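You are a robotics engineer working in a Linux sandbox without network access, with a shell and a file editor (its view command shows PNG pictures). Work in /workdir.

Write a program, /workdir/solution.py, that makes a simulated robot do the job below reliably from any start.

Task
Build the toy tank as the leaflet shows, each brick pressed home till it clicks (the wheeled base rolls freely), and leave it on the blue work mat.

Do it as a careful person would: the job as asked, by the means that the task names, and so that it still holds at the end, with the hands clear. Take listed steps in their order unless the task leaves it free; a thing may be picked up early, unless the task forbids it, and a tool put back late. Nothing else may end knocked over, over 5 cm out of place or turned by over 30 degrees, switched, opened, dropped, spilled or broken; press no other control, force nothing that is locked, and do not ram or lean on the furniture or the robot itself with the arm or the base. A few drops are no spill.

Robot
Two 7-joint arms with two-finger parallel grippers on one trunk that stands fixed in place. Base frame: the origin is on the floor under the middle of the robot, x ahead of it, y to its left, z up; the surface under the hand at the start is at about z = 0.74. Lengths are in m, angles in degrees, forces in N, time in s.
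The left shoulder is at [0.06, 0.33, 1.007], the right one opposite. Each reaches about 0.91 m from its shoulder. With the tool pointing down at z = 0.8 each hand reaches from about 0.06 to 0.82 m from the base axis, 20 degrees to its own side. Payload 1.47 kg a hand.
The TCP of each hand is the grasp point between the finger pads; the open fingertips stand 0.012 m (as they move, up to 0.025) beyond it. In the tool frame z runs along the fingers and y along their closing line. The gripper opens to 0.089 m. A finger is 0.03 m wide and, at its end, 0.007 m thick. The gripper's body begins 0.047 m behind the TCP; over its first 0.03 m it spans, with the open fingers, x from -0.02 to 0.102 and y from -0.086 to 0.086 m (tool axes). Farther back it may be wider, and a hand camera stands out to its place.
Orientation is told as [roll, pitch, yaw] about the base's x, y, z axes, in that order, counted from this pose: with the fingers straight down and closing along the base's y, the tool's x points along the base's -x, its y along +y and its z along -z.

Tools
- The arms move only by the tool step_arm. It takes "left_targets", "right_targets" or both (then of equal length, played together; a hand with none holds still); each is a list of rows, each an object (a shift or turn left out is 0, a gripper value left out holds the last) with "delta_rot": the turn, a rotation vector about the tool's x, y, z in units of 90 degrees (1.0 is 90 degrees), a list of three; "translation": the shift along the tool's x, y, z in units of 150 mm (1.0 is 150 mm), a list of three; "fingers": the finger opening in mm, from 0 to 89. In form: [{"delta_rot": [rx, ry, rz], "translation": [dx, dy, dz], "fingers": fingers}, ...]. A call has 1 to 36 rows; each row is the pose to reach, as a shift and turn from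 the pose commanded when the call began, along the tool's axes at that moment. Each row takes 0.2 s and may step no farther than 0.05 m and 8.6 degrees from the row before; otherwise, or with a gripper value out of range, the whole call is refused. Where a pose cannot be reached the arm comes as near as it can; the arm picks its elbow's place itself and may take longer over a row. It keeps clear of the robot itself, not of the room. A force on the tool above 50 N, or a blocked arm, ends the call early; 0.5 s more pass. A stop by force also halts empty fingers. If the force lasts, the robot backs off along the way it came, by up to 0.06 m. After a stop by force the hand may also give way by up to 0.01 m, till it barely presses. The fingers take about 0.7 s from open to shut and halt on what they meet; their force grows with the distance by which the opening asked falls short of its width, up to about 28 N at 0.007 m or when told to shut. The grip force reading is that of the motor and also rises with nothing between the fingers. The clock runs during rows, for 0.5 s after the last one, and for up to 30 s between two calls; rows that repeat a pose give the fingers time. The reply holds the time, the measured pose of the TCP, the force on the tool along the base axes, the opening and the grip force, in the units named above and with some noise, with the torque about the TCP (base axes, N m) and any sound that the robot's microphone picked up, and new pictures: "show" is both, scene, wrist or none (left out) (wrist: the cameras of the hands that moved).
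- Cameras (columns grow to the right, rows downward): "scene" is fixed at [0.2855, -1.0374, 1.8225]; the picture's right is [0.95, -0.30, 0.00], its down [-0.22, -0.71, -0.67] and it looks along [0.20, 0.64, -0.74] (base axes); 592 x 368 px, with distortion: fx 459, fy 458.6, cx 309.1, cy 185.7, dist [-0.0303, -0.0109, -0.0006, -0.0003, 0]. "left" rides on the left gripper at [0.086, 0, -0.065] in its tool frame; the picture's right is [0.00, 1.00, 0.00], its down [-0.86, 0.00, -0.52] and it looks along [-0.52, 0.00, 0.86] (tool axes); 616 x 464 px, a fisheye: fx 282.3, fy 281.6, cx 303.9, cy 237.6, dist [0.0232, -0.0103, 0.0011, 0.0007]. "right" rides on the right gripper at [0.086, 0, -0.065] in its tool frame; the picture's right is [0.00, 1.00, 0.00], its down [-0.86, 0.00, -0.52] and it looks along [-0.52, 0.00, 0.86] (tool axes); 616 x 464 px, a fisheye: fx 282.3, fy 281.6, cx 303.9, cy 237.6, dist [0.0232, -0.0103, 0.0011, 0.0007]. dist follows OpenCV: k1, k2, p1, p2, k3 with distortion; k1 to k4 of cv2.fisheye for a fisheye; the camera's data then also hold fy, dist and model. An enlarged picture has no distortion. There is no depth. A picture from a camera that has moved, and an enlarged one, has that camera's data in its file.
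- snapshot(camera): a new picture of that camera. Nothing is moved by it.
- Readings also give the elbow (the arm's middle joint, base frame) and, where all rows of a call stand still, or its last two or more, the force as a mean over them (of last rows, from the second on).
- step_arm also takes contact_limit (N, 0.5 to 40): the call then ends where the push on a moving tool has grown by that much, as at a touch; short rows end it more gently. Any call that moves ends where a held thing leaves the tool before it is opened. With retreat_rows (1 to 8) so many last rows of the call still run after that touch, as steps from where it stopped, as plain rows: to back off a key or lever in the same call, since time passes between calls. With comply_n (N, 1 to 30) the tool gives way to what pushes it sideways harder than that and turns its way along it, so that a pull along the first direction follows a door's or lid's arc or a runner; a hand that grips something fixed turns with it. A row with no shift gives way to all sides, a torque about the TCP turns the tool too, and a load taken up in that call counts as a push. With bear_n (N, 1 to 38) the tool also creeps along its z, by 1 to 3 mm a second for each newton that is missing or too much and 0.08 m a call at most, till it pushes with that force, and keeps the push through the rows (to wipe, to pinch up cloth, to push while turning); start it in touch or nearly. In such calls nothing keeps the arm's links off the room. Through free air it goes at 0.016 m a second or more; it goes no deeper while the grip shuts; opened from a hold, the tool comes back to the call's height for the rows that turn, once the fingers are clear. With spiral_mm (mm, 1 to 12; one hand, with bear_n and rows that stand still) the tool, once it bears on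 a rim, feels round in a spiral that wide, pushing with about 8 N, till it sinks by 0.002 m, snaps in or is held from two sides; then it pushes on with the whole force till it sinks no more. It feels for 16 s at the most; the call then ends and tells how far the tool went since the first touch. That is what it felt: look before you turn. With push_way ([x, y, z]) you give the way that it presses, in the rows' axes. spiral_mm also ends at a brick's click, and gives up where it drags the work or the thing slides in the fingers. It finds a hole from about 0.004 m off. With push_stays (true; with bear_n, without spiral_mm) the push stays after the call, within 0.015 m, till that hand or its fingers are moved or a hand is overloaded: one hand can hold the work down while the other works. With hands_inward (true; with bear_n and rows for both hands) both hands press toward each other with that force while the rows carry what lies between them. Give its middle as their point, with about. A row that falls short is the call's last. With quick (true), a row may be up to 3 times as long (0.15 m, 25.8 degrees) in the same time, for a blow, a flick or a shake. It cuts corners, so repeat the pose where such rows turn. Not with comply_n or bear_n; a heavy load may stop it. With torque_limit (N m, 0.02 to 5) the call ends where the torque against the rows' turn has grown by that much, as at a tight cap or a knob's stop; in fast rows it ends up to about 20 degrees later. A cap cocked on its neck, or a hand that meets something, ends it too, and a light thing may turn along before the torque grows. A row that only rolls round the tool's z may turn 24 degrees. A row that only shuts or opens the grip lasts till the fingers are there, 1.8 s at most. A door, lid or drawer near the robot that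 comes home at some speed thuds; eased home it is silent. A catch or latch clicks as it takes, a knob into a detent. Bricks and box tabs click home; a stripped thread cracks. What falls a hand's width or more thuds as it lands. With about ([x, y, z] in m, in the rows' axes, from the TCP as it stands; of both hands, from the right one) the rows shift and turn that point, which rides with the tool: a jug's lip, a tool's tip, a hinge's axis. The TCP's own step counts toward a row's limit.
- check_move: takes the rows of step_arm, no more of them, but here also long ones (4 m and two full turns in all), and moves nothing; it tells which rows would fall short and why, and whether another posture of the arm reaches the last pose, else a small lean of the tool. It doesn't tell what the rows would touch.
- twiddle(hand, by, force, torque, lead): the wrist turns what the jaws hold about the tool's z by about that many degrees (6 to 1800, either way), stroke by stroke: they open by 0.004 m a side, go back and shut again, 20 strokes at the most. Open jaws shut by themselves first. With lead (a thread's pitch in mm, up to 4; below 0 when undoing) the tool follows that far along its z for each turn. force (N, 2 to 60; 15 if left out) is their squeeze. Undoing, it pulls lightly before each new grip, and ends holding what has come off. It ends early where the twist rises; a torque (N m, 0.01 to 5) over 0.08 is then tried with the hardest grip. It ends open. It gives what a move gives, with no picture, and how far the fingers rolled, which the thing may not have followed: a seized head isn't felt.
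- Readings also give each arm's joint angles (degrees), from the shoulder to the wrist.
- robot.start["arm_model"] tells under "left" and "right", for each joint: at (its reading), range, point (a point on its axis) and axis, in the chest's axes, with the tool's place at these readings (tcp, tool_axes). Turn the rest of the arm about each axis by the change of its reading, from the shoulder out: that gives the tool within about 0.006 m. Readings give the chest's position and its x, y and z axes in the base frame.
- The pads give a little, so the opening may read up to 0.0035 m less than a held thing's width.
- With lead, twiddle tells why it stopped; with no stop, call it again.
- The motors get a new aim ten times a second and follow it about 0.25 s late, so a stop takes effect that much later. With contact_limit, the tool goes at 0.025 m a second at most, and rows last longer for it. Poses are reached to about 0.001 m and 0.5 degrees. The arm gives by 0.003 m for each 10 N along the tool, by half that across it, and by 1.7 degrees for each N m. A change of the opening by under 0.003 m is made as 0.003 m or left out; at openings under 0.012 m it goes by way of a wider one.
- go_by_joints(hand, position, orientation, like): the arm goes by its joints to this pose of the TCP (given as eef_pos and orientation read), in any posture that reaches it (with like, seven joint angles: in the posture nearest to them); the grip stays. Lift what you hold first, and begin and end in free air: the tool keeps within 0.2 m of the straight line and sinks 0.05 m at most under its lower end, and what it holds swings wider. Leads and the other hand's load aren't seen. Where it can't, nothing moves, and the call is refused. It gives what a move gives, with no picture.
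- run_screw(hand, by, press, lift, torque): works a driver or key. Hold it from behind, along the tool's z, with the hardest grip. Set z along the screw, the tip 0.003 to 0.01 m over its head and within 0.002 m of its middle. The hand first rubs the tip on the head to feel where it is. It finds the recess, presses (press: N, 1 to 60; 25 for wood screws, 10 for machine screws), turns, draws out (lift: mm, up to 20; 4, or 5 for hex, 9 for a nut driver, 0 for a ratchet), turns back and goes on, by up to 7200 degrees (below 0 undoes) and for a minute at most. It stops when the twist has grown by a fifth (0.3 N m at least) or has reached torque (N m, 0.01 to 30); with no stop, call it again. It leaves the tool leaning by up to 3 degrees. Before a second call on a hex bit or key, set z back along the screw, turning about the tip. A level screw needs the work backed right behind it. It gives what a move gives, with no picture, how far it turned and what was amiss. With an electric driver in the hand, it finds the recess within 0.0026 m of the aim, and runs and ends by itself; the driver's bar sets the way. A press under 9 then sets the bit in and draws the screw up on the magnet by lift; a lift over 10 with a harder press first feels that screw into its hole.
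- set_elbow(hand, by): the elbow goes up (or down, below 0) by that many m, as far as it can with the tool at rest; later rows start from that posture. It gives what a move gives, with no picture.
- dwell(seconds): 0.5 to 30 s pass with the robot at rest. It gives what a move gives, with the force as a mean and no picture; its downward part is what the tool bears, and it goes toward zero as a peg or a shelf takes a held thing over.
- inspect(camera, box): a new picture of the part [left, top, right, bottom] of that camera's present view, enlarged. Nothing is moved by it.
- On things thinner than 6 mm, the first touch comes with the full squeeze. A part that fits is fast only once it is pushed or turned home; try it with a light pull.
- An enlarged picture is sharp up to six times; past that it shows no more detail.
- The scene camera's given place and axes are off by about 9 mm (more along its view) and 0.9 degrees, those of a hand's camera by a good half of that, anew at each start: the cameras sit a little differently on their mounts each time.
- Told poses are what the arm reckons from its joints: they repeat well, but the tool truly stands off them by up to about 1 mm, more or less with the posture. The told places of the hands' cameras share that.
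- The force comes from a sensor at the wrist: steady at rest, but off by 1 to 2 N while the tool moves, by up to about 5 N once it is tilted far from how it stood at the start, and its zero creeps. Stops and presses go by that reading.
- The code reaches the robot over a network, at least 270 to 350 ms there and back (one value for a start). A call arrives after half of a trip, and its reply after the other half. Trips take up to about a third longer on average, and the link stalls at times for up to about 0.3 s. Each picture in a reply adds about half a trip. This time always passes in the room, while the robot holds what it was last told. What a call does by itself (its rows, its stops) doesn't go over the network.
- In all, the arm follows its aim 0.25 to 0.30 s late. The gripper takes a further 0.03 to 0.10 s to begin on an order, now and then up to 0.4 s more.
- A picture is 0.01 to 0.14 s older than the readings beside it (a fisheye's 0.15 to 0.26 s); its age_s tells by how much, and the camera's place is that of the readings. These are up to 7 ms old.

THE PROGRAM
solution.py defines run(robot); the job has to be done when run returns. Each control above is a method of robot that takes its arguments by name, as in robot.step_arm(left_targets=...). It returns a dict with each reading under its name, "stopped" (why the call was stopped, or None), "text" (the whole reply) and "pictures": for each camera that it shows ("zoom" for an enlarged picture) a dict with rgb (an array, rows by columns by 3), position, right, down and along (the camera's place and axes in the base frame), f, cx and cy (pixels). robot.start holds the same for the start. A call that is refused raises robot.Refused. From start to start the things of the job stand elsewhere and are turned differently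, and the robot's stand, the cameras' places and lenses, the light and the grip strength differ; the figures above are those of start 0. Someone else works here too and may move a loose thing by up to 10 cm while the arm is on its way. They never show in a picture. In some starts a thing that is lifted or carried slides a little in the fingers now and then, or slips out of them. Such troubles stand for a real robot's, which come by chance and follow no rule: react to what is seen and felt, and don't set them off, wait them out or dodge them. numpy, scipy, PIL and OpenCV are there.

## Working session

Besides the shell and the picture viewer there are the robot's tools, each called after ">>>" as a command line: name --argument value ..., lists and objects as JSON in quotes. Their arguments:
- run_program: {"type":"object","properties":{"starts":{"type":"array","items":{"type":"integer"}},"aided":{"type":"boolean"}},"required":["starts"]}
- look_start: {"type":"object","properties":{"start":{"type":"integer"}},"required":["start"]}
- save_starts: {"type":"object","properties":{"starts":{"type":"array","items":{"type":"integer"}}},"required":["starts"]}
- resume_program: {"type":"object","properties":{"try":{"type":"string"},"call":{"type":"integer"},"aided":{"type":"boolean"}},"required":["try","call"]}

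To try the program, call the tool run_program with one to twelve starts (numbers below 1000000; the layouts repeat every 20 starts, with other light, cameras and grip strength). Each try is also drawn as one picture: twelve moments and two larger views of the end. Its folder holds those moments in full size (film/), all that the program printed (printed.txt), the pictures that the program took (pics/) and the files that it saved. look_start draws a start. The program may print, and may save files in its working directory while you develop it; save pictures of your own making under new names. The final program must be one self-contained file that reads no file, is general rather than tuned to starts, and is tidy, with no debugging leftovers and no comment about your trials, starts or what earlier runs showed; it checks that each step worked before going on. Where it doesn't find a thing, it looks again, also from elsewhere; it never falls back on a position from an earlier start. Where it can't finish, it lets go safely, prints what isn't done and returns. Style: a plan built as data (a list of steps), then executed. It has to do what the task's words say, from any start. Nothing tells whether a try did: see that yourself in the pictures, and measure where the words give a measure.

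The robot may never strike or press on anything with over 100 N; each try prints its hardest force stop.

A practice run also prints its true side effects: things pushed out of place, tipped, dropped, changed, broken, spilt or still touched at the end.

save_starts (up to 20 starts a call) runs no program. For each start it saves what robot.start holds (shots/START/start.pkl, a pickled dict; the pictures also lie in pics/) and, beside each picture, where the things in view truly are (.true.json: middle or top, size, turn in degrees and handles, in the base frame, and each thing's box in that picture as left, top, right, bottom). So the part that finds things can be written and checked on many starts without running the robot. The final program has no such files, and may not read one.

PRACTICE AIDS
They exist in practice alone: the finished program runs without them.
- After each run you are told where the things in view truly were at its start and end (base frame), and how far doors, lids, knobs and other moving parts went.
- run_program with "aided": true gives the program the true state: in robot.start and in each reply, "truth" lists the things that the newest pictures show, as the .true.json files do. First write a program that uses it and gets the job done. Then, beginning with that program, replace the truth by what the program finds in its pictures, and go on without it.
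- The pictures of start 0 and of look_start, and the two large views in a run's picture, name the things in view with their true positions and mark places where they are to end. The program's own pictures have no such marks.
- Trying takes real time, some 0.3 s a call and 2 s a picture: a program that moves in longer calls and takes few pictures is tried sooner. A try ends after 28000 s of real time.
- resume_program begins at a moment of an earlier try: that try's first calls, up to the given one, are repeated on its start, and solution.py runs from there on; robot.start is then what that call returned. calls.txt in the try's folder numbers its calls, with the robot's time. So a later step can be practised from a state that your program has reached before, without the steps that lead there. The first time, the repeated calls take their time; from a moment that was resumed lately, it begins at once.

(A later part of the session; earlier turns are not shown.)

```bash
cd /workdir && cat src/30_vision.py src/35_identify.py
```

```text
# ----------------------------------------------------------------------------------------- vision

ON_TABLE = (9, 9, 0.5, 0.3, 0.3, 5)
FIT_RANGES = (2, 1.2, 0.7, 0.5)
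GOOD_FIT = 0.6


def disc(size):
    return cv2.getStructuringElement(cv2.MORPH_ELLIPSE, (size, size))


def sample(image, pixels, method=cv2.INTER_LINEAR):
    pixels = pixels.astype(np.float32)
    return cv2.remap(image, pixels[..., 0], pixels[..., 1], method)


def gradients(rgb, blur):
    image = cv2.GaussianBlur(np.log(rgb.astype(np.float32) + 18), (0, 0), blur)
    return cv2.Sobel(image, cv2.CV_32F, 1, 0) / 8, cv2.Sobel(image, cv2.CV_32F, 0, 1) / 8


class Closeup:
    """An enlarged picture of a hand camera. Blockers are (pose, shape) pairs that may hide edges."""

    def __init__(self, picture, hand, camera, fingers):
        self.rgb, self.focal = picture['rgb'], picture['f']
        self.centre = np.array([picture['cx'], picture['cy']])
        self.hand, self.camera, self.fingers = hand, camera, fingers
        self.smooth = cv2.GaussianBlur(self.rgb.astype(np.float32), (0, 0), 1.0)
        self.tensor = None

    def pixels(self, points):
        """Projects points given in the camera's frame."""
        return self.centre + self.focal * points[..., :2] / points[..., 2:]

    def project(self, pose, points):
        return self.pixels(apply(inv(self.camera) @ pose, points))

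    def scale(self, pose):
        """Pixels per mm at this place."""
        return self.focal / apply(inv(self.camera), pose[:3, 3])[2]

    def edges(self, pose, shape, blockers=()):
        """The edge points in sight, with their pixels, normals and weights."""
        eye = self.camera[:3, 3]
        points, tangents, weights = shape.seen_from(apply(inv(pose), eye))
        pixels = self.project(pose, points)
        along = self.project(pose, points + 0.1 * tangents) - pixels
        length = norm(along, axis=1)
        seen = (pixels > 6).all(1) & (pixels < np.array(self.rgb.shape[1::-1]) - 7).all(1) & (length > 1e-3)
        for place, blocker in [(self.hand, self.fingers), *blockers]:
            seen[seen] = ~blocker.hides(apply(inv(place) @ pose, points[seen]), apply(inv(place), eye))
        normals = np.c_[-along[seen, 1], along[seen, 0]] / length[seen, None]
        return points[seen], pixels[seen], normals, weights[seen]

    def match(self, pixels, normals, reach):
        """How far along its normal each point's nearest clear edge lies, and how sure that is."""
        steps = np.arange(-reach - 2, reach + 3)
        line = pixels[:, None] + steps[None, :, None] * normals[:, None]
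        across = np.c_[normals[:, 1], -normals[:, 0]][:, None]
        profile = np.mean([sample(self.smooth, line + side * across) for side in (-1.5, 0, 1.5)], 0)
        slope = norm(profile[:, 2:] - profile[:, :-2], axis=2) / 2
        inner, steps = slope[:, 1:-1], steps[2:-2]
        peaks = (inner >= slope[:, :-2]) & (inner > slope[:, 2:])
        merit = peaks * np.sqrt(inner) * np.exp(-0.5 * (steps / (0.7 * reach)) ** 2)
        rows, best = np.arange(len(pixels)), merit.argmax(1)
        before, peak, after = (slope[rows, best + i] for i in range(3))
        offsets = steps[best] + np.clip((before - after) / np.minimum(2 * (before - 2 * peak + after), -1e-6), -1, 1)
        sure = np.clip((peak - 0.8) / (1.5 + 0.03 * profile.mean((1, 2))), 0, 1)
        return offsets, sure * peaks.any(1)

    def support(self, pose, shape, shifts, blockers=()):
        """How well the picture bears out the shape at each shift (0 to 1), and how much of it shows."""
        if self.tensor is None:
            scale = self.scale(pose)
            gx, gy = (g * scale for g in gradients(self.rgb, max(1.0, 0.45 * scale)))
            self.tensor = np.dstack([(gx * gx).sum(2), 2 * (gx * gy).sum(2), (gy * gy).sum(2)])
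        points, _, normals, weights = self.edges(pose, shape, blockers)
        if len(points) < 10:
            return np.zeros(len(shifts)), 0.0
        some = np.random.RandomState(0).permutation(len(points))[:300]
        near = apply(inv(self.camera) @ pose, points[some]).astype(np.float32)
        moves = (shifts @ self.camera[:3, :3]).astype(np.float32)
        nx, ny = normals[some].T.astype(np.float32)
        tensor = sample(self.tensor, self.pixels(near[None] + moves[:, None]), cv2.INTER_NEAREST)
        edge = np.sqrt(np.maximum((tensor * np.c_[nx * nx, nx * ny, ny * ny]).sum(2), 0))
        return (edge / (edge + 0.3)) @ weights[some] / weights[some].sum(), weights.sum()

    def search(self, poses, shape, shifts, blockers=()):
        """The best of these poses and shifts."""
        scores = np.array([self.support(pose, shape, shifts, blockers)[0] for pose in poses])
        pose, shift = np.unravel_index(scores.argmax(), scores.shape)
        return shifted(poses[pose], shifts[shift])

    def refine(self, pose, shape, prior=ON_TABLE, blockers=()):
        """The pose nearby that fits best, and the share of its edges that were found."""
        camera = self.camera
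        change, share = adjust([(self, shape, blockers, lambda x: (camera, pose @ nudge(x)))], prior)
        return pose @ nudge(change), share

    def locate(self, pose, shape, span, turns=(0,), prior=ON_TABLE, blockers=()):
        """Fits a shape that lies within span of the pose, turned by about one of the turns."""
        steps = np.arange(-span, span + 0.01, 1.0)
        poses = [pose @ frame(yaw=turn) for turn in turns]
        pose = self.search(poses, shape, grid(steps, steps).reshape(-1, 3), blockers)
        return self.refine(pose, shape, prior, blockers)

    def silhouette(self, pose, shape):
        mask = np.zeros(self.rgb.shape[:2], np.uint8)
        for piece in shape.pieces:
            cv2.fillConvexPoly(mask, cv2.convexHull(self.project(pose, piece).round().astype(np.int32)), 1)
        return mask

    def headings(self, middle, radius):
        """The two directions on the table, modulo a right angle, that most edges follow."""
        steps = np.arange(-radius, radius, 0.4)
        pixels = self.project(frame(middle), grid(steps, steps))
        inside = cv2.erode(sample(np.ones(self.rgb.shape[:2], np.uint8), pixels), disc(13))
        gy, gx = gradients(sample(self.rgb, pixels), 1.5)
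        doubled = (gx * gx - gy * gy).sum(2) + 2j * (gx * gy).sum(2)
        strength = np.abs(doubled) ** 0.5 * inside
        votes = np.bincount((np.degrees(np.angle(doubled)) / 2).round().astype(int).ravel() % 90,
                            (strength ** 2 / (strength ** 2 + 0.05 ** 2)).ravel(), 90)
        votes = sum(np.roll(votes, i) * (3 - abs(i)) for i in range(-2, 3))
        first = votes.argmax()
        return first, np.where(np.abs(wrap(np.arange(90) - first, 90)) > 5, votes, 0).argmax()


def adjust(sights, prior, ranges=FIT_RANGES):
    """Fits unknowns x, 0 within about prior, to the edges in some close-ups.

    Each sight is (close-up, shape, blockers, x -> (camera's pose, shape's pose)).
    Returns x and the share of the edges that were found where they belong.
    """
    prior = np.array(prior, float)
    x = np.zeros(len(prior))
    for reach in ranges:
        matches, sure, spread, total = [], [], [], 0.0
        for view, shape, blockers, poses in sights:
            view.camera, pose = poses(x)
            points, pixels, normals, weights = view.edges(pose, shape, blockers)
            if len(points) < 10:
                return x, 0.0
            steps = max(2, round(reach * view.scale(pose)))
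            offsets, found = view.match(pixels, normals, steps)
            matches.append((view, poses, points, normals, (pixels * normals).sum(1) + offsets))
            sure.append(found * weights)
            spread.append(np.full(len(points), max(0.8, 0.35 * steps)))
            total += weights.sum()
        sure, spread = np.concatenate(sure), np.concatenate(spread)
        misses = edge_misses(matches, x)
        slopes = np.stack([(edge_misses(matches, x + 0.01 * unit) - misses) / 0.01 for unit in np.eye(len(x))], 1)
        step = np.zeros(len(x))
        for _ in range(6):
            trust = 0.1 * sure / (1 + ((misses + slopes @ step) / spread) ** 2) ** 2
            step = -np.linalg.solve(slopes.T @ (trust[:, None] * slopes) + np.diag(prior ** -2),
                                    slopes.T @ (trust * misses) + x / prior ** 2)
        x = x + step
    return x, sure[np.abs(edge_misses(matches, x)) < 1.5].sum() / total


def edge_misses(matches, x):
    misses = []
    for view, poses, points, normals, targets in matches:
        camera, pose = poses(x)
        misses.append((view.pixels(apply(inv(camera) @ pose, points)) * normals).sum(1) - targets)
    return np.concatenate(misses)


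def fisheye(lens, points):
    """Pixels of a hand camera's plain picture for points in its frame."""
    off_axis = np.hypot(points[..., 0], points[..., 1]) + 1e-9
    angle = np.arctan2(off_axis, points[..., 2])
    angle = angle * (1 + sum(k * angle ** (2 * i + 2) for i, k in enumerate(lens['dist'])))
    return (lens['cx'], lens['cy']) + (lens['f'], lens['fy']) * points[..., :2] * (angle / off_axis)[..., None]


class WideView(Closeup):
    """A hand camera's plain picture, without the rows that the gripper fills."""

    def __init__(self, picture, hand, camera, fingers):
        super().__init__({**picture, 'rgb': picture['rgb'][:int(picture['cy'] + 0.2 * picture['f'])]}, hand, camera, fingers)
        self.lens = picture

    def pixels(self, points):
        return fisheye(self.lens, points)


class Overview:
    """A hand camera's plain picture as a map of the table: what is bare top, mat, or something else."""

    CELL = 1.5

    def __init__(self, picture, camera, table_height):
        rgb = picture['rgb']
        self.eye = camera[:3, 3]
        steps = np.arange(-480, 480, self.CELL)
        self.points = grid(steps, steps) + (*self.eye[:2], table_height)
        pixels = fisheye(picture, apply(inv(camera), self.points))
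        in_front = (norm(pixels - (picture['cx'], picture['cy']), axis=2) < 0.98 * picture['f']) & (pixels[..., 1] > 2)
        self.seen = in_front & (pixels[..., 1] < picture['cy'] + 0.2 * picture['f'])
        gx, gy = gradients(rgb, 1.0)
        rough = np.sqrt((gx * gx + gy * gy).mean(2))
        self.rough = sample(rough, pixels)
        limit = max(0.014, 3.5 * np.median(self.rough[self.seen]))
        smooth = cv2.morphologyEx((rough < limit).astype(np.uint8), cv2.MORPH_OPEN, disc(3))
        smooth = sample(smooth, pixels, cv2.INTER_NEAREST) * self.seen
        _, labels, stats, _ = cv2.connectedComponentsWithStats(smooth, connectivity=4)
        self.colours = sample(rgb, pixels).astype(float) + 1
        self.mat, self.top, self.white = np.zeros_like(self.seen), np.zeros_like(self.seen), None
        near = norm(self.points[..., :2] - self.eye[:2], axis=2) < 260
        regions = [labels == i for i in np.flatnonzero(stats[:, 4] * self.CELL ** 2 > 2000) if i]
        regions = [(region, np.median(self.colours[region], 0)) for region in regions]
        for region, colour in sorted(regions, key=lambda item: -(item[0] & near).sum() * item[1].mean()):
            if colour[2] > 1.45 * colour[0]:
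                self.mat |= region
            elif self.white is None:
                self.top, self.white = region, colour
            elif self.joins_top(region, colour):
                self.top |= region
        self.covered = cv2.morphologyEx((~self.top & ~self.mat).astype(np.uint8), cv2.MORPH_OPEN, disc(9)) > 0
        well_seen = self.seen & (norm(self.points[..., :2] - self.eye[:2], axis=2) < 370)
        self.inside = cv2.distanceTransform(well_seen.astype(np.uint8), cv2.DIST_L2, 5) * self.CELL

    def joins_top(self, region, colour):
        """Whether this smooth region is more of the table's top, cut off by the mat or by parts."""
        ratio = np.log(colour / self.white)
        return np.ptp(ratio) < 0.12 and ratio.mean() > -0.45 and (region & self.hull()).sum() > 0.3 * region.sum()

    def hull(self):
        mask = (self.top | self.mat).astype(np.uint8)
        if mask.any():
            cv2.fillConvexPoly(mask, cv2.convexHull(cv2.findNonZero(mask)), 1)
        return mask > 0

    def cells(self, points):
        return ((points[..., 1::-1] - self.points[0, 0, 1::-1]) / self.CELL)

    def shows_whole(self, thing):
        inside = self.inside[self.shadow(thing.outline()) > 0]
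        return inside.size > 0 and inside.min() > 14

    def solid(self, blob):
        """Whether a patch has sharper edges than a shadow."""
        return np.percentile(self.rough[cv2.erode(blob.astype(np.uint8), disc(5)) > 0], 70) > 0.03

    def shadow(self, points):
        """The map cells that a convex solid through these points hides."""
        drop = (self.eye[2] - self.points[0, 0, 2]) / np.maximum(self.eye[2] - points[:, 2:], 20)
        mask = np.zeros(self.seen.shape, np.uint8)
        cells = self.cells(self.eye + (points - self.eye) * drop)
        cv2.fillConvexPoly(mask, cv2.convexHull(cells.round().astype(np.int32)), 1)
        return mask


# ------------------------------------------------------------------------------------ recognition

TABLE_ALBEDO = (0.68, 0.58, 0.38)
COLOURS = {             # the least and most red share, green share, and lightness of the darkest spots
    'green': ((0, 0.5, 0), (0.28, 1, 1)),
    'lime': ((0.28, 0.43, 0.005), (0.52, 0.7, 1)),
    'yellow': ((0.53, 0, 0.006), (1, 0.43, 1)),
    'brown': ((0.48, 0, 0), (0.75, 0.33, 0.02)),
    'beige': ((0.455, 0.28, 0.015), (0.63, 0.42, 1)),
    'grey': ((0, 0, 0.007), (0.52, 0.43, 1)),
    'black': ((0, 0, 0), (0.52, 0.43, 0.007)),
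    'dark': ((0, 0, 0), (0.49, 0.43, 0.06)),
}


def colours_of(view, pose, shape, white, blockers=()):
    """The colours that a part may have, judged by its darker half, which has no glare."""
    mask = view.silhouette(pose, shape)
    eye = view.camera[:3, 3]
    mask[view.silhouette(view.hand, view.fingers) > 0] = 0
    for place, blocker in blockers:
        if norm(place[:2, 3] - eye[:2]) < norm(pose[:2, 3] - eye[:2]):
            mask[view.silhouette(place, blocker) > 0] = 0
    pixels = view.smooth[cv2.erode(mask, disc(2 * int(view.scale(pose)) + 1)) > 0]
    if len(pixels) < 30:
        return []
    light = (pixels / white) ** 2.2 * TABLE_ALBEDO
    level = light.mean(1)
    darker = light[level <= np.median(level)].mean(0) + 0.002
    traits = np.r_[darker[:2] / darker.sum(), np.percentile(level, 3)]
    dbg_log('      colour', traits.round(3).tolist())  # DBG
    return [name for name, (least, most) in COLOURS.items() if (least <= traits).all() and (traits < most).all()]


def guesses_for(kinds, view, overview, blob, ground, blockers):
    """The likeliest pose of each form of part within a blob of the overview, the best first."""
    centres = overview.points[blob]
    middle = np.r_[centres[:, :2].mean(0), ground(centres.mean(0))]
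    shifts = (centres - middle) * (1, 1, 0)
    headings = view.headings(middle, norm(shifts, axis=1).max() + 8)
    room = cv2.dilate(overview.covered.astype(np.uint8), disc(5))
    guesses = []
    for kind in sorted({kind.model: kind for kind in kinds}.values(), key=lambda kind: -len(kind.shape.points)):
        if guesses and len(kind.shape.points) < 2 * max(guess[0] for guess in guesses):
            break
        turns = np.add.outer(headings, range(0, kind.period, 90)).ravel()
        found = []
        for turn in range(0, kind.period, 15 if kind.peg else 10) if kind.round else turns:
            pose = frame(middle, turn)
            cells = overview.cells(apply(pose, kind.footprint) + shifts[:, None])
            fitting = shifts[sample(room, cells, cv2.INTER_NEAREST).all(1)]
            if len(fitting):
                scores, shown = view.support(pose, kind.shape, fitting, blockers)
                found.append(((scores.max() - 0.2) * shown, kind, shifted(pose, fitting[scores.argmax()])))
        guesses += sorted(found, key=lambda guess: -guess[0])[:1]
    return [guess[1:] for guess in sorted(guesses, key=lambda guess: -guess[0])]


def identify(kinds, view, overview, blob, ground, blockers):
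    """The part that explains most of a blob of the overview, or None."""
    best, merit = None, 0
    for form, pose in guesses_for(kinds, view, overview, blob, ground, blockers)[:5]:
        pose[2, 3] = ground(pose[:2, 3])
        pose, share = view.refine(pose, form.shape, (9, 9, 0.8, 0.7, 0.7, 5), blockers)
        shown = view.edges(pose, form.shape, blockers)[3].sum()
        dbg_log('    guess', DBG['n'], form.name, pose[:3, 3], 'share %.2f shown %.0f' % (share, shown))  # DBG
        if share > GOOD_FIT and (share - 0.45) * shown > merit:
            colours = colours_of(view, pose, form.shape, overview.white, blockers)
            for kind in kinds:
                if kind.model == form.model and kind.colour in [*colours, None]:
                    best, merit = Thing(kind, pose), (share - 0.45) * shown
    return best
```

```bash
cd /workdir && cat src/40_arm.py src/50_table.py
```

```text
# ------------------------------------------------------------------------------------------- arms

# Hand frame: at the TCP, z from the fingertips to the wrist, y along the closing line, x away from the camera.
HAND_TO_TOOL = np.diag([-1.0, 1, -1, 1])
CAMERA = frame((-86, 0, 65), yaw=90, roll=148.96)
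WIDEST, FINGER_HALF_WIDTH = 89.0, 15.5
TWIST_MARGIN = 12.0
GIVE_ALONG, GIVE_ACROSS = 0.42, 0.17     # mm for each N that the hand presses down with


def finger_depth(opening):
    """How far the fingertips stand beyond the TCP."""
    return float(np.interp(opening, [0, 16, 32, 48, 64, 70, 89], [24.1, 25, 24.7, 23, 20, 18.4, 12.2]))


def hand_boxes(opening):
    """The hand as columns (x0, x1, y0, y1, foot) that reach upward: six for the fingers, then the body."""
    tip, inner, span = -finger_depth(opening), opening / 2, max(opening / 2 + 42, 62)
    boxes = []
    for wide, y0, y1, foot in ((FINGER_HALF_WIDTH, 0, 7, 0), (9.5, 0, 13.5, 11), (17, -2, 22, 38)):
        boxes += [(-wide, wide, inner + y0, inner + y1, tip + foot), (-wide, wide, -inner - y1, -inner - y0, tip + foot)]
    return np.array(boxes + [(-20, 20, -span, span, 32), (-104, 0, -30, 30, 45),
                             (-45, 45, -span, span, 70), (-75, 75, -75, 75, 130)])


def finger_shape(opening):
    fingers = Shape()
    for x0, x1, y0, y1, foot in hand_boxes(opening)[:6]:
        fingers.box(x0 - 0.7, x1 + 0.7, y0 - 0.5, y1 + 0.7, foot - 0.7, 60, edges=False)
    return fingers


def clearance(hand, opening, points):
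    """The least gap between the hand and the points; the body is given more room than the fingers."""
    points = points[norm(points[:, :2] - hand[:2, 3], axis=1) < 260]
    x, y, z = apply(inv(hand), points).T[..., None]
    x0, x1, y0, y1, foot = hand_boxes(opening).T
    gaps = np.max([x0 - x, x - x1, y0 - y, y - y1, foot - z], 0) - np.where(foot > 30, 6, 0)
    return gaps.min(initial=50.0)


def line(start, goal, step):
    change = params(inv(start) @ goal)
    count = int(max(1, np.ceil(norm(change[:3]) / step), np.ceil(norm(change[3:]) / 8)))
    return [start @ nudge(change * (i + 1) / count) for i in range(count)]


class Link:
    """The robot, with its newest readings."""

    def __init__(self, robot):
        self.robot, self.reply = robot, robot.start

    def call(self, control, **arguments):
        try:
            reply = getattr(self.robot, control)(**arguments)
        except self.robot.Refused as refusal:
            raise Trouble(f'{control} was refused: {refusal}') from refusal
        DBG['calls'] = DBG.get('calls', 0) + 1  # DBG
        if 'left_eef_pos' in reply:
            self.reply = reply
        return reply


class Arm:
    def __init__(self, link, side):
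        self.link, self.side = link, side
        start = link.robot.start
        model = start['arm_model'][side]
        joints = np.array(model['point']) * 1000
        self.shoulder = np.array(start['chest position']) * 1000 + joints[1] @ np.array(start['chest axes'])
        self.upper, self.fore = norm(joints[3] - joints[1]), norm(joints[5] - joints[3])
        to_wrist = joints[5] - np.array(model['tcp']) * 1000
        self.wrist_up = abs(to_wrist @ model['axis'][6])
        self.wrist_back = np.sqrt(to_wrist @ to_wrist - self.wrist_up ** 2)
        self.roll_sign = np.sign(model['axis'][6][2])
        self.lens = link.call('snapshot', camera=side)['pictures'][side]
        self.mount = CAMERA
        self.white = None
        self.aim = self.pose
        self.load = None
        self.clicks = 0

    @property
    def pose(self):
        roll, pitch, yaw = self.link.reply[self.side + '_orientation']
        return frame(np.array(self.link.reply[self.side + '_eef_pos']) * 1000, yaw, pitch, roll)

    @property
    def opening(self):
        return self.link.reply[self.side + '_width'] * 1000

    @property
    def force(self):
        return np.array(self.link.reply[self.side + '_contact_force'])

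    def azimuth(self, xy):
        return np.degrees(np.arctan2(xy[1] - self.shoulder[1], xy[0] - self.shoulder[0]))

    def distance(self, xy):
        return norm(np.asarray(xy)[..., :2] - self.shoulder[:2], axis=-1)

    def posture(self, hand):
        """The wrist's centre, and the hand's twist on the forearm (0 to 360), with the elbow up."""
        axis = hand[:3, 2]
        forearm = hand[:3, 3] - self.shoulder
        for _ in range(3):
            outward = forearm - (forearm @ axis) * axis
            outward /= norm(outward)
            wrist = hand[:3, 3] + self.wrist_up * axis - self.wrist_back * outward
            span = wrist - self.shoulder
            stretch = norm(span)
            bend = np.arccos(np.clip((self.fore ** 2 + stretch ** 2 - self.upper ** 2) / (2 * self.fore * stretch), -1, 1))
            slope = np.arcsin(span[2] / stretch) - bend
            forearm = np.r_[np.cos(slope) * span[:2] / norm(span[:2]), np.sin(slope)]
        return wrist, np.degrees(np.arctan2(-outward @ hand[:3, 1], outward @ hand[:3, 0])) % 360

    def stretch(self, hand):
        return norm(self.posture(hand)[0] - self.shoulder)

    def reaches(self, hand):
        wrist, twist = self.posture(hand)
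        return 115 < norm(wrist - self.shoulder) < self.upper + self.fore - 12 and abs(twist - 180) < 180 - TWIST_MARGIN

    def play(self, poses, fingers=None, **options):
        """Runs through the poses, a row each. Returns why it was stopped, or None."""
        while poses:
            turns = [norm(params(inv(self.aim) @ pose)[3:]) for pose in poses[:36]]
            count = next((i for i, turn in enumerate(turns) if turn > 165), len(turns))
            rows = []
            for pose in poses[:count]:
                change = params(HAND_TO_TOOL @ inv(self.aim) @ pose @ HAND_TO_TOOL)
                rows.append({'translation': (change[:3] / 150).tolist(), 'delta_rot': (change[3:] / 90).tolist()})
                if fingers is not None:
                    rows[-1]['fingers'] = float(np.clip(fingers, 0, WIDEST))
            reply = self.link.call('step_arm', **{self.side + '_targets': rows}, **options)
            self.clicks += sum(row.count('click') for row in reply['text'].splitlines() if row.startswith('heard'))
            dbg_reply(self, reply)  # DBG
            if reply['stopped']:
                self.aim = self.pose
                return reply['stopped']
            self.aim, poses = poses[count - 1], poses[count:]
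        return None

    def follow(self, poses, fingers=None, **options):
        """Goes through free air, and makes sure of arriving."""
        goal = poses[-1]
        for _ in range(2):
            stopped = self.play(poses + [goal] * 2, fingers, **options)
            if stopped:
                raise Trouble(f'the {self.side} hand was stopped: {stopped}')
            miss = params(inv(goal) @ self.pose)
            if norm(miss[:3]) < 2.5 and norm(miss[3:]) < 1.5:
                self.aim = goal @ nudge(miss / 2)
                return
            self.aim = self.pose
            if norm(miss[:3]) > 25:
                break
            poses = line(self.aim, goal, 10)
        raise Trouble(f'the {self.side} hand fell short')

    def move(self, *goals, step=20, fingers=None, **options):
        poses = [self.aim]
        for goal in goals:
            poses += line(poses[-1], goal, step)
        self.follow(poses[1:], fingers, **options)

    def grip(self, opening):
        self.play([self.aim] * 3, opening)

    def routes(self, goal):
        """Ways to the goal that never wind the wrist past its ends, as poses at height 0, two to a row."""
        start, end = self.aim[:2, 3], goal[:2, 3]
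        joint = 180 + self.roll_sign * self.link.reply[self.side + '_joint angles'][6]
        twists = [near + wrap(yaw_of(pose) - self.azimuth(pose[:2, 3]) - near)
                  for pose, near in ((self.aim, joint), (goal, self.posture(goal)[1]))]
        leans = [params(inv(levelled(pose)) @ pose)[3:5] for pose in (self.aim, goal)]
        middle = (start + end) / 2
        inward = np.array([max(middle[0] - 110, self.shoulder[0] + 270), middle[1]])
        inside = np.array([min(middle[0], self.shoulder[0] + 360), 0.45 * middle[1]])
        share = np.linspace(0, 1, 401)
        for via, turning in ((middle, (0, 1)), (middle, (0, 0.1)), (middle, (0.9, 1)), (middle, (0.45, 0.55)),
                             (inward, (0.45, 0.55)), (inside, (0.45, 0.55))):
            x, y = (np.interp(share, (0, 0.5, 1), (start[i], via[i], end[i])) for i in (0, 1))
            path = np.c_[x, y, self.azimuth((x, y)) + np.interp(share, turning, twists),
                         np.outer(1 - share, leans[0]) + np.outer(share, leans[1])]
            steps = np.diff(path, axis=0)
            rows = np.r_[0, np.cumsum(np.maximum(norm(steps[:, :2], axis=1) / 40, norm(steps[:, 2:], axis=1) / 8)) + share[1:] / 100]
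            stations = np.linspace(0, rows[-1], 2 * int(rows[-1]) + 3)
            yield [frame((x, y, 0), yaw) @ nudge((0, 0, 0, roll, pitch, 0))
                   for x, y, yaw, roll, pitch in np.transpose([np.interp(stations, rows, column) for column in path.T])]

    def height_over(self, hand, points, solids):
        """The lowest height of the TCP at which these solids of the hand pass well over the points."""
        level = levelled(hand)
        near = apply(inv(level), points[norm(points[:, :2] - hand[:2, 3], axis=1) < 230])
        height = 0.0
        for solid in solids:
            solid = apply(inv(level) @ hand, solid)
            low, high = solid.min(0), solid.max(0)
            under = ((near[:, :2] > low[:2] - 12) & (near[:, :2] < high[:2] + 12)).all(1)
            height = max(height, near[under, 2].max(initial=0) + 14 - low[2])
        return height

    def travel(self, goal, points, fingers=None):
        """Goes to the goal, no higher on the way than the points make it."""
        solids = [np.stack(np.meshgrid(box[:2], box[2:4], (box[4], box[4] + 40)), -1).reshape(-1, 3)
                  for box in hand_boxes(max(self.opening, fingers or 0))] + ([self.load.outline()] if self.load else [])
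        start, ends = self.aim, (self.aim[2, 3], goal[2, 3])
        best = None
        for route in self.routes(goal):
            needed = np.array([ends[0]] + [self.height_over(hand, points, solids) for hand in route[1:-1]] + [ends[1]])
            apart = np.abs(np.subtract.outer(range(len(route)), range(len(route))))
            heights = np.maximum((needed - 13 * np.maximum(apart - 2, 0)).max(1), min(ends))
            route = [raised(hand, height) for hand, height in zip(route, heights)]
            if heights.max() < min(ends) + 400 and max(map(self.stretch, route)) < self.upper + self.fore - 4:
                cost = heights.max() + 0.3 * len(route)
                if best is None or cost < best[0]:
                    best = cost, route
                if heights.max() < max(ends) + 15:
                    break
        if best is None:
            raise Trouble(f'no free way for the {self.side} hand')
        route = best[1]
        rise = line(start, route[0], 25) + route[:1] if route[0][2, 3] > ends[0] + 1 else []
        fall = route[-1:] + line(route[-1], goal, 25) if route[-1][2, 3] > ends[1] + 1 else []
        self.follow(rise + route[2::2] + fall, fingers)

    def grope(self, goal):
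        """Goes to the goal unless something is in the way. Tells whether it got there."""
        met = self.play(line(self.aim, goal, 3) + [goal] * 2, contact_limit=4)
        if met and 'force on the tool changed' not in met:
            raise Trouble(f'the {self.side} hand was stopped: {met}')
        if not met:
            self.aim = goal @ nudge(params(inv(goal) @ self.pose) / 2)
        return not met

    def bear(self, force, sway=None):
        """Presses straight down, and either gives way to the sides or sways to and fro."""
        press = {'bear_n': force, 'push_way': (-(self.aim @ HAND_TO_TOOL)[2, :3]).tolist()}
        if sway is None:
            stopped = self.play([self.aim] * 5, comply_n=3, **press)
        else:
            stopped = self.play([shifted(self.aim, share * sway) for share in np.sin(np.linspace(0, 2 * np.pi, 19))], **press)
        if stopped:
            raise Trouble(f'the {self.side} hand was stopped: {stopped}')

    def ease(self):
        """Ends a press, in which the hand was sent some way past where it stands."""
        pose = self.pose
        inward = (self.shoulder - pose[:3, 3])[:2] / self.distance(pose[:2, 3])
        self.aim = shifted(pose, self.force[2] * np.r_[GIVE_ACROSS * inward, -GIVE_ALONG])
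        self.play(line(self.aim, pose, 4) + [pose])
        self.aim = self.pose

    def touch(self, *stages):
        """Goes down by (depth, mm a row) stages until the hand meets something. Tells whether it did."""
        start, poses = self.aim, [self.aim]
        for depth, step in stages:
            poses += line(poses[-1], raised(start, -depth), step)
        met = self.play(poses[1:] + poses[-1:], contact_limit=4)
        if met and 'force on the tool changed' not in met:
            raise Trouble(f'the {self.side} hand was stopped: {met}')
        self.aim = raised(start, self.aim[2, 3] - start[2, 3])
        return bool(met)

    def closeup(self, point, radius):
        """An enlarged picture of what lies within this radius of the point."""
        hand = self.pose
        seen = apply(inv(hand @ self.mount), point)
        column, row = fisheye(self.lens, seen)
        size = max(self.lens['f'] * np.arctan(radius / norm(seen)), 30)
        rows, columns = self.lens['rgb'].shape[:2]
        box = [int(np.clip(value, 0, end)) for value, end in
               ((column - size, columns - 20), (row - size, rows - 20), (column + size, columns), (row + size, rows))]
        picture = self.link.call('inspect', camera=self.side, box=box)['pictures']['zoom']
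        dbg_picture(self, 'zoom', picture, hand, point, radius)  # DBG
        return Closeup(picture, hand, hand @ self.mount, finger_shape(self.opening))

    def wide_view(self):
        picture = self.link.call('snapshot', camera=self.side)['pictures'][self.side]
        dbg_picture(self, 'cal', picture, self.pose, 0, 0)  # DBG
        return WideView(picture, self.pose, self.pose @ self.mount, finger_shape(self.opening))

    def overview(self, table_height):
        picture = self.link.call('snapshot', camera=self.side)['pictures'][self.side]
        dbg_picture(self, 'wide', picture, self.pose, table_height, 0)  # DBG
        overview = Overview(picture, self.pose @ self.mount, table_height)
        if overview.white is not None:
            self.white = overview.white
        return overview


# ------------------------------------------------------------------------------------------ table

LEAFLET_WIDTH, LEAFLET_HEIGHT, LEAFLET_LEAN = 420.0, 270.0, 27.0
SURVEY_HEIGHT = 260.0


class Table:
    """What is known about the table and the things on it."""

    def __init__(self):
        self.height = 740.0
        self.low, self.high = np.full(2, np.inf), np.full(2, -np.inf)
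        self.mat, self.mat_half = None, None
        self.leaflet = np.zeros((0, 3))
        self.stock = [BASE] + [step.kind for step in PLAN]
        self.things = []
        self.site = None
        self.strange = np.zeros((0, 3))

    def lose(self, thing):
        """Forgets a thing that has gone from its place, and keeps clear of where it may be."""
        steps = np.arange(-150, 151, 15)
        self.things.remove(thing)
        self.strange = np.vstack([self.strange, grid(steps, steps).reshape(-1, 3) + (*thing.xy, thing.outline()[:, 2].max())])

    def inside_mat(self, points):
        """How far inside the mat's rim these points are."""
        points = np.asarray(points)[..., :2]
        return (self.mat_half - np.abs((points - self.mat[:2, 3]) @ self.mat[:2, :2])).min(-1)

    def mat_corners(self):
        """A frame at each corner of the mat, on the table, with its x and y along the rim."""
        signs = (-1, -1), (1, -1), (1, 1), (-1, 1)
        return [self.mat @ frame((*(self.mat_half * sign), -MAT_THICKNESS), 90 * i) for i, sign in enumerate(signs)]

    def ground(self, xy):
        return self.height + MAT_THICKNESS * (self.inside_mat(xy) > 0)

    def obstacles(self, without=None):
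        """Points on all that a hand must keep clear of; the table's two ends count as walls."""
        walls = grid(np.arange(0, 1200, 20), (self.low[1] - 5, self.high[1] + 5)).reshape(-1, 3) + (0, 0, 1500)
        return np.vstack([walls, self.leaflet, self.strange] + [thing.outline() for thing in self.things if thing is not without])

    def note_extent(self, overview):
        if overview.top.any():
            low, high = np.percentile(overview.points[overview.top][:, :2], (0.1, 99.9), axis=0)
            self.low, self.high = np.minimum(self.low, low), np.maximum(self.high, high)

    def note_mat(self, overview):
        """Tells whether the whole mat is in this overview."""
        points = overview.points[overview.mat][:, :2].astype(np.float32)
        if len(points) * overview.CELL ** 2 < 6000:
            return False
        middle, size, turn = cv2.minAreaRect(points)
        self.mat, self.mat_half = frame((*middle, self.height + MAT_THICKNESS), turn), np.array(size) / 2 + 2
        return bool(overview.seen[cv2.dilate(overview.mat.astype(np.uint8), disc(9)) > 0].all())

    def note_leaflet(self, overview):
        """Finds the leaflet by the long dark line along its foot, behind the mat."""
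        light = np.log(overview.colours.mean(2)).astype(np.float32)
        depths, sides = np.arange(95, 330, 1.5), np.arange(-420, 420, 3.0)
        best, foot = 0.45, None
        for turn in np.arange(-30, 30.1, 0.5):
            place = frame(self.mat[:3, 3], turn)
            band = sample(light, overview.cells(apply(place, grid(depths, sides))))
            dark = np.clip((np.minimum(band[:-8], band[8:]) - band[4:-4]) / 0.08, 0, 1)
            merit = cv2.blur(dark, (int(LEAFLET_WIDTH / 3), 1), borderType=cv2.BORDER_CONSTANT) - depths[4:-4, None] / 2000
            row, column = np.unravel_index(merit.argmax(), merit.shape)
            if merit[row, column] > best:
                best, foot = merit[row, column], place @ frame((depths[row + 4] - 7, sides[column], 0))
        if foot is None:
            return False
        face = grid(np.arange(0, LEAFLET_HEIGHT + 1, 15), np.linspace(-0.53, 0.53, 30) * LEAFLET_WIDTH).reshape(-1, 3)
        self.leaflet = apply(foot, np.c_[face[:, 0] * np.tan(np.radians(LEAFLET_LEAN)), face[:, 1], face[:, 0]])
        dbg_log('leaflet', foot[:2, 3] - self.mat[:2, 3], yaw_of(foot), best)  # DBG
        return True

    def neighbours(self, xy, without=None):
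        """The things that may hide a part at this place, as blockers."""
        return [(thing.pose, thing.shape) for thing in self.things if thing is not without and norm(thing.xy - xy) < 170]

    def blobs(self, overview):
        """The patches of an overview that nothing known accounts for, biggest first."""
        known = np.zeros(overview.seen.shape, np.uint8)
        for points in [thing.outline() for thing in self.things] + [self.leaflet]:
            known |= overview.shadow(points)
        rest = overview.covered & (overview.inside > 0) & (cv2.dilate(overview.hull().astype(np.uint8), disc(7)) > 0)
        rest = cv2.morphologyEx((rest & (cv2.dilate(known, disc(7)) == 0)).astype(np.uint8), cv2.MORPH_OPEN, disc(9))
        _, labels, stats, _ = cv2.connectedComponentsWithStats(rest)
        return [labels == i for i in np.argsort(-stats[:, 4]) if i and stats[i, 4] * overview.CELL ** 2 > 170]

    def forget_doubtful(self, overview):
        """Forgets parts where the table shows bare, and those that something unknown lies right against."""
        bare = (overview.top | overview.mat).astype(np.uint8)
        self.things = [thing for thing in self.things if sample(
            bare, overview.cells(apply(thing.pose, thing.kind.footprint))[None], cv2.INTER_NEAREST).mean() < 0.45]
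        for blob in filter(overview.solid, self.blobs(overview)):
            near = cv2.dilate(blob.astype(np.uint8), disc(11))
            self.things = [thing for thing in self.things
                          if not ((overview.shadow(thing.outline()) & near).any() and overview.shows_whole(thing))]
        if len(self.strange):
            self.strange = self.strange[sample(overview.inside, overview.cells(self.strange)[None])[0] < 5]

    def look_over(self, arm):
        """Takes stock of what the hand's camera shows from here."""
        overview = arm.overview(self.height)
        if overview.white is None:
            return
        self.note_extent(overview)
        self.forget_doubtful(overview)
        for blob in self.blobs(overview):
            if overview.inside[blob].max() > 35:
                middle, radius = cv2.minEnclosingCircle(overview.points[blob][:, :2].astype(np.float32))
                self.explain(arm.closeup((*middle, self.height), min(radius + 12, 130)), overview, blob)
        for blob in filter(overview.solid, self.blobs(overview)):
            self.strange = np.vstack([self.strange, overview.points[blob][::7] + (0, 0, DECK_HEIGHT)])
        dbg_overview(overview, self)  # DBG

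    def explain(self, view, overview, blob):
        """Notes the parts that make up a blob, one after the other."""
        patches = [blob]
        while patches:
            xy = overview.points[patches[0]][:, :2].mean(0)
            thing = identify(self.stock, view, overview, patches[0], self.ground, self.neighbours(xy))
            dbg_found(view, thing)  # DBG
            if thing and overview.shows_whole(thing) and all(norm(thing.xy - other.xy) > 10 for other in self.things):
                self.things.append(thing)
                patches = [patch for patch in self.blobs(overview) if (patch & np.any(patches, 0)).any()]
            else:
                patches.pop(0)
```

```bash
cd /workdir && cat src/60_setup.py src/70_handling.py
```

```text
# ------------------------------------------------------------------------------------------ robot

CALIBRATION_VIEWS = ((270, 260, 0, 0), (270, 100, 0, 70), (270, 100, 0, -70), (180, 100, 40, 0),
                     (180, 100, -40, 0), (90, 100, 0, 60), (90, 100, 0, -60), (90, 260, 0, 0))


class Worker:
    """The two arms at the table: looking round, and moving loose parts."""

    def __init__(self, robot):
        self.link = Link(robot)
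        self.left, self.right = Arm(self.link, 'left'), Arm(self.link, 'right')
        self.table = Table()
        self.out = {self.left, self.right}

    def park(self, arm):
        """Takes a hand to its own side, high and out of the other's way."""
        if arm in self.out:
            y = np.clip(arm.shoulder[1] * 1.65, self.table.low[1] + 180, self.table.high[1] - 180)
            xy = arm.shoulder[0] + 260, y
            arm.travel(frame((*xy, self.table.height + SURVEY_HEIGHT), arm.azimuth(xy) + 180), self.table.obstacles())
            self.out.remove(arm)

    def go(self, arm, goal, fingers=None, without=None):
        self.park(self.left if arm is self.right else self.right)
        self.out.add(arm)
        arm.travel(goal, self.table.obstacles(without), fingers)

    def hover(self, arm, xy, yaw, height=SURVEY_HEIGHT, pitch=0):
        """Holds the open hand high over a place, or as near to it as is easy."""
        hand = frame((xy[0], np.clip(xy[1], self.table.low[1] + 150, self.table.high[1] - 150), self.table.height + height), yaw, pitch)
        while arm.stretch(hand) > arm.upper + arm.fore - 45:
            hand = shifted(hand, 0.03 * (arm.shoulder[:2] - hand[:2, 3]))
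        twist = arm.posture(hand)[1]
        hand = frame(hand[:3, 3], yaw + np.clip(twist, 30, 330) - twist, pitch)
        self.go(arm, hand, WIDEST)

    def get_bearings(self):
        """Finds the table, the mat and the leaflet, and how the cameras sit on the hands."""
        for arm in (self.left, self.right):
            self.link.call('set_elbow', hand=arm.side, by=0.1)
            overview = arm.overview(self.table.height)
            self.table.note_extent(overview)
            self.table.note_mat(overview)
        self.feel_table(self.find_mat())
        self.calibrate(self.right)
        self.find_mat()
        self.calibrate(self.left)

    def find_mat(self):
        table = self.table
        for dx, dy in ((0, 0), (0, 0), (-40, 40), (30, -40), (-70, -80), (60, 80)):
            x, y = (500, 0) if table.mat is None else table.mat[:2, 3]
            self.hover(self.right, (x - 70 + dx, y + dy), 0, SURVEY_HEIGHT + 60, -12)
            overview = self.right.overview(table.height)
            table.note_extent(overview)
            if table.note_mat(overview) and table.note_leaflet(overview):
                dbg_overview(overview, table)  # DBG
                return overview
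        raise Trouble('the mat and the leaflet were not found')

    def feel_table(self, overview):
        """Learns the table's height by touching a bare spot of the mat."""
        arm = self.right
        room = cv2.distanceTransform(overview.mat.astype(np.uint8), cv2.DIST_L2, 5)
        merit = np.minimum(room, 40) - 0.05 * arm.distance(overview.points)
        x, y, _ = overview.points[np.unravel_index(merit.argmax(), merit.shape)]
        self.go(arm, frame((x, y, self.table.height + 70), arm.azimuth((x, y)) - 90), 20)
        arm.touch((70, 4))
        arm.move(raised(arm.aim, 5))
        if not arm.touch((9, 1.2)):
            raise Trouble('the mat was not felt')
        self.table.height = arm.pose[2, 3] - finger_depth(arm.opening) - MAT_THICKNESS
        arm.move(raised(arm.aim, 50))
        dbg_log('table', self.table.height, self.table.low, self.table.high)  # DBG

    def stations(self, arm):
        """Places and headings from which a hand's camera covers its side of the table."""
        x, y = self.table.mat[:2, 3]
        if arm is self.right:
            return [((x - 20, y + dy), -90) for dy in (10, -240, -470)]
        return [((x - 20, y + dy), 90) for dy in (290, 510)]

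    def calibrate(self, arm):
        """Finds how the camera sits on the hand, by looking at a corner of the mat from several sides."""
        table = self.table
        views = []
        for corner in sorted(table.mat_corners(), key=lambda corner: arm.distance(corner[:2, 3]))[:2]:
            xy = apply(corner, (25, 25, 0))[:2]
            for twist, height, ahead, aside in CALIBRATION_VIEWS:
                hand = frame((*xy, table.height + height), arm.azimuth(xy) + twist) @ frame((ahead, aside, 0))
                if arm.reaches(hand) and clearance(hand, WIDEST, table.obstacles()) > 15:
                    self.go(arm, hand, WIDEST)
                    views.append(arm.wide_view())
            mount, share = fit_mount(views, corner)
            dbg_log('mount', arm.side, len(views), params(inv(CAMERA) @ mount), share)  # DBG
            if share > GOOD_FIT and len(views) >= len(CALIBRATION_VIEWS) - 2:
                arm.mount = mount
                return
        raise Trouble(f'the {arm.side} camera could not be calibrated')

    def survey(self, shift=(0, 0)):
        """Takes stock of the whole table."""
        for arm in (self.left, self.right):
            for xy, yaw in self.stations(arm):
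                self.hover(arm, np.add(xy, shift), yaw)
                self.table.look_over(arm)

    def look_at(self, xy, height=SURVEY_HEIGHT, turn=0):
        """Takes stock of one place, with the nearer hand."""
        arm = self.left if xy[1] > self.table.mat[1, 3] + 170 and xy[1] > 0 else self.right
        self.hover(arm, xy, (90 if arm is self.left else -90) + turn, height)
        self.table.look_over(arm)

    def look_at_strange(self):
        """Looks from nearby at what could not be made out."""
        visited = []
        for _ in range(5):
            fresh = [xy for xy in self.table.strange[:, :2] if all(norm(xy - other) > 70 for other in visited)]
            if fresh:
                visited.append(np.mean([xy for xy in fresh if norm(xy - fresh[0]) < 70], 0))
                self.look_at(visited[-1], 190)

    def find(self, kind):
        """The loose part of this kind that is nearest to the right arm; if none is known, it is looked for."""
        for shift in (None, (-40, 60), (40, -50), (0, 110), ()):
            found = [thing for thing in self.table.things if thing.kind is kind]
            if found:
                return min(found, key=lambda thing: self.right.distance(thing.xy))
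            if shift:
                self.table.things = []
                self.survey(shift)
            self.look_at_strange()
        raise Trouble(f'no {kind.name} was found')


def fit_mount(views, corner):
    """The camera's pose on the hand that agrees best with these views of a corner of the mat."""
    rim = MatCorner()
    sights = [(view, rim, (), lambda x, hand=view.hand: (hand @ CAMERA @ nudge(x[:6]), corner @ frame((*x[6:8], 0), x[8])))
              for view in views]
    x, share = adjust(sights, (5, 5, 8, 0.6, 0.6, 0.6, 10, 10, 2), (20, 12, 6, 3, 2, 1.5, 1.5))
    dbg_log('corner', corner[:3, 3], x[6:])  # DBG
    return CAMERA @ nudge(x[:6]), share


# --------------------------------------------------------------------------------------- handling

LOOK_HEIGHT, CARRY_HEIGHT = 55.0, 30.0
PITCHES = 0, 12, -12, 24, -24, 36
BASE_GRIP_OFFSET, BASE_GRIP_HEIGHT = 24.0, 27.0


@dataclass(frozen=True)
class Grip:
    kind: Kind
    across: str
    offset: float
    tips: float
    turn: int = 0
    pitch: int = 0          # the hand leans about its closing line, to reach farther
    skew: int = 0           # the fingers come at an angle, and turn the part as they shut

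    @property
    def width(self):
        return 2 * self.kind.half[int(self.across == 'y')]

    @property
    def span(self):
        """The opening at which the fingers meet the part."""
        return (self.width + 40 * abs(np.sin(np.radians(self.skew)))) / np.cos(np.radians(self.skew))

    @property
    def awkwardness(self):
        return abs(self.pitch) + 2 * abs(self.skew)

    def hand(self, shut=True):
        """The hand's pose in the part's frame."""
        x, y, yaw = (self.offset, 0, 0) if self.across == 'y' else (0, self.offset, 90)
        corner = FINGER_HALF_WIDTH * abs(np.sin(np.radians(self.pitch)))
        tips = frame((x, y, self.tips + corner), yaw + self.turn + (0 if shut else self.skew), self.pitch)
        return tips @ frame((0, 0, finger_depth(self.width)))


def any_grips(kind):
    """All the grips by which a part can be moved about."""
    if kind is BASE:
        return [Grip(kind, 'y', side * BASE_GRIP_OFFSET, BASE_GRIP_HEIGHT, 0, pitch) for side in (-1, 1) for pitch in (0, 8, -8)]
    grips = []
    for across, width, length in (('x', *kind.half), ('y', *kind.half[::-1])):
        if width < 35 and (across == 'y' or kind.period < 360):
            offsets = (0, length - 16, 16 - length) if length > 20 else (0, 7, -7)
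            skews = (0, 18, -18, 36, -36) if length > width else (0,)
            grips += [Grip(kind, across, offset, 1.2 if kind.height == LEVEL else 5.0, turn, pitch, skew)
                      for offset, turn, pitch, skew in product(offsets, range(0, kind.period, 180), PITCHES, skews)]
    return grips


@dataclass
class Grasp:
    grip: Grip
    pose: np.ndarray        # the part's pose; of a symmetric part, the one that the grip is meant for
    opening: float
    merit: float

    @property
    def hand(self):
        return self.pose @ self.grip.hand(shut=False)


def best_grasp(arm, thing, grips, points):
    """Of the least awkward ways to take a thing, the one that leaves the fingers most room; or None."""
    points = points[norm(points[:, :2] - thing.xy, axis=1) < 330]
    poses = [thing.pose @ frame(yaw=turn) for turn in range(0, 360, thing.kind.period)]
    best = None
    for grip in sorted(grips, key=lambda grip: grip.awkwardness):
        if best and grip.awkwardness > best.grip.awkwardness:
            break
        for pose, hand in zip(poses, poses @ grip.hand(shut=False)):
            if arm.reaches(hand) and arm.reaches(raised(hand, LOOK_HEIGHT)):
                for slack in (16, 12, 8):
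                    gap = clearance(raised(hand, -min(grip.tips, 6)), grip.span + slack, points)
                    merit = min(gap, slack / 2) - abs(arm.posture(hand)[1] - 180) / 150 - abs(grip.offset) / 20
                    if gap > 2 and (best is None or merit > best.merit):
                        best = Grasp(grip, pose, grip.span + slack, merit)
                    if gap > slack / 2:
                        break
    return best


class Mover(Worker):
    """Takes loose parts up and sets them down."""

    def grasp_for(self, arm, thing, grips):
        return best_grasp(arm, thing, grips, self.table.obstacles(thing))

    def look_closely(self, arm, thing, grasp):
        """Makes sure of a part's kind and place from just above it."""
        kind, table = thing.kind, self.table
        view = arm.closeup(raised(thing.pose, kind.height / 2)[:3, 3], norm(kind.half) + 22)
        blockers = table.neighbours(thing.xy, thing)
        pose, share = view.locate(grasp.pose, kind.shape, 5, (-3, 0, 3), blockers=blockers)
        dbg_log('  close look', kind.name, params(inv(grasp.pose) @ pose), share)  # DBG
        dbg_draw(view, [(pose, kind.shape)], 'pick')  # DBG
        colours_of(view, pose, kind.shape, arm.white, blockers)  # DBG
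        if share < GOOD_FIT:
            table.things.remove(thing)
            raise Trouble(f'the {kind.name} is not where it was', thing.xy)
        grasp.pose = frame((*pose[:2, 3], table.ground(pose[:2, 3])), yaw_of(grasp.pose if kind.peg else pose))
        thing.pose = grasp.pose

    def pick(self, arm, thing, grasp):
        grip, table = grasp.grip, self.table
        self.go(arm, raised(grasp.hand, LOOK_HEIGHT), grasp.opening)
        self.look_closely(arm, thing, grasp)
        hand = grasp.hand
        arm.move(raised(hand, LOOK_HEIGHT), raised(hand, thing.kind.height - grip.tips + 12))
        drop = arm.aim[2, 3] - hand[2, 3]
        table.things.remove(thing)
        if thing.kind is BASE:
            blocked = arm.touch((drop, 2)) and arm.pose[2, 3] > hand[2, 3] + 1.5
        else:
            spare = grip.tips + (finger_depth(grip.width) - finger_depth(arm.opening)) * hand[2, 2]
            met = arm.touch((drop + spare - 3, 4), (drop + spare + 4, 1.2))
            error = arm.pose[2, 3] + spare - hand[2, 3]
            dbg_log('  table touch', met, error, arm.force)  # DBG
            blocked = not met or abs(error) > 3.2
            hand = raised(hand, error)
        if blocked:
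            raise Trouble(f'the fingers did not get down beside the {thing.kind.name}', thing.xy)
        arm.move(hand)
        arm.grip(0)
        dbg_log('  gripped', arm.opening, grip.width, arm.link.reply[arm.side + '_grip_force'], params(inv(hand) @ arm.pose))  # DBG
        if not -4.5 < arm.opening - grip.width < 2:
            arm.grip(grasp.opening)
            raise Trouble(f'the {thing.kind.name} was not gripped', thing.xy)
        arm.load = Thing(thing.kind, shifted(inv(grip.hand()), (inv(arm.pose) @ hand)[:3, 3] * (1, 0, 1)))
        arm.move(raised(hand, CARRY_HEIGHT))

    def put_down(self, arm, pose):
        """Sets the held part down at this pose. Returns it as it stands."""
        load, width = arm.load, arm.opening
        hand = pose @ inv(load.pose)
        self.go(arm, raised(hand, CARRY_HEIGHT))
        if not arm.touch((CARRY_HEIGHT - 4, 4), (CARRY_HEIGHT + 5, 1.2)) or arm.pose[2, 3] > hand[2, 3] + 14:
            raise Trouble(f'the {load.kind.name} did not come down on the table', pose[:2, 3])
        stands = arm.pose @ load.pose
        arm.aim = arm.pose
        arm.load = None
        arm.grip(width + 12)
        arm.move(raised(hand, LOOK_HEIGHT))
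        return Thing(load.kind, frame((*stands[:2, 3], pose[2, 3]), yaw_of(stands)))

    def free_spot(self, arm, load, then):
        """A clear place for the part in this hand, where the right hand can take it by one of these grips."""
        table, right, kind = self.table, self.right, load.kind
        points = np.vstack([table.obstacles(), table.site.outline()])
        nearest = cKDTree(points[:, :2])
        spots = grid(np.arange(table.low[0] + 30, table.mat[0, 3] + 200, 14),
                     np.arange(table.low[1] + 130, table.high[1] - 130, 14)).reshape(-1, 3)
        reach = np.array([arm.distance(spots), right.distance(spots)])
        spots = spots[(reach.min(0) > 230) & (reach.max(0) < 700)]
        far = np.maximum(arm.distance(spots), right.distance(spots))
        way = norm(spots[:, :2] - table.site.xy, axis=1) + norm(spots[:, :2] - arm.aim[:2, 3], axis=1)
        options = []
        for turn in range(-180, 180, 30):
            yaw = yaw_of(arm.aim @ load.pose) + turn
            feet = spots[:, None] + apply(frame(yaw=yaw), kind.footprint)
            room, inside = nearest.query(feet[..., :2], distance_upper_bound=50)[0].min(1), table.inside_mat(feet)
            fine = (room > 16) & ((inside > 7).all(1) | (inside < -9).all(1)) & (feet[..., 0].min(1) > table.low[0] + 30)
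            cost = 0.2 * way + 0.1 * abs(turn) - 5 * np.minimum(room, 50) + np.maximum(far - 620, 0)
            options += [(cost[i], *spots[i, :2], yaw) for i in np.flatnonzero(fine)]
        for _, x, y, yaw in sorted(options)[:3000]:
            pose = frame((x, y, table.ground((x, y))), yaw)
            hand = pose @ inv(load.pose)
            if (arm.reaches(hand) and arm.reaches(raised(hand, LOOK_HEIGHT)) and abs(arm.posture(hand)[1] - 180) < 155
                    and clearance(hand, arm.opening + 12, points) > 6):
                grasp = best_grasp(right, Thing(kind, pose), then, points)
                if grasp and grasp.merit > 2.5:
                    return pose
        raise Trouble(f'there is no free place for the {kind.name}')

    def shift(self, thing, then):
        """Takes a part to where the right hand can get one of these grips on it; or clears the way to it."""
        grips = any_grips(thing.kind)
        arms = sorted((self.left, self.right), key=lambda arm: arm.distance(thing.xy))
        for arm in arms:
            grasp = self.grasp_for(arm, thing, grips)
            if grasp:
                dbg_log('shift', arm.side, thing.kind.name, thing.xy, grasp.grip.across, grasp.grip.offset, grasp.grip.pitch)  # DBG
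                self.pick(arm, thing, grasp)
                self.table.things.append(self.put_down(arm, self.free_spot(arm, arm.load, then)))
                return
        others = [other for other in self.table.things if other is not thing and other.kind.model and norm(other.xy - thing.xy) < 130]
        for other in sorted(others, key=lambda other: norm(other.xy - thing.xy)):
            if any(self.grasp_for(arm, other, any_grips(other.kind)) for arm in arms):
                return self.shift(other, any_grips(other.kind))
        self.table.things.remove(thing)
        raise Trouble(f'the {thing.kind.name} cannot be gripped where it lies', thing.xy)

    def fetch(self, grips):
        """Gets a part into the right hand by one of these grips."""
        kind = grips[0].kind
        for _ in range(5):
            thing = self.find(kind)
            grasp = self.grasp_for(self.right, thing, grips)
            if grasp:
                dbg_log('fetch', kind.name, thing.xy, grasp.grip.turn, grasp.opening, grasp.merit)  # DBG
                self.pick(self.right, thing, grasp)
                return
            self.shift(thing, grips)
        raise Trouble(f'the {kind.name} could not be fetched')
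```

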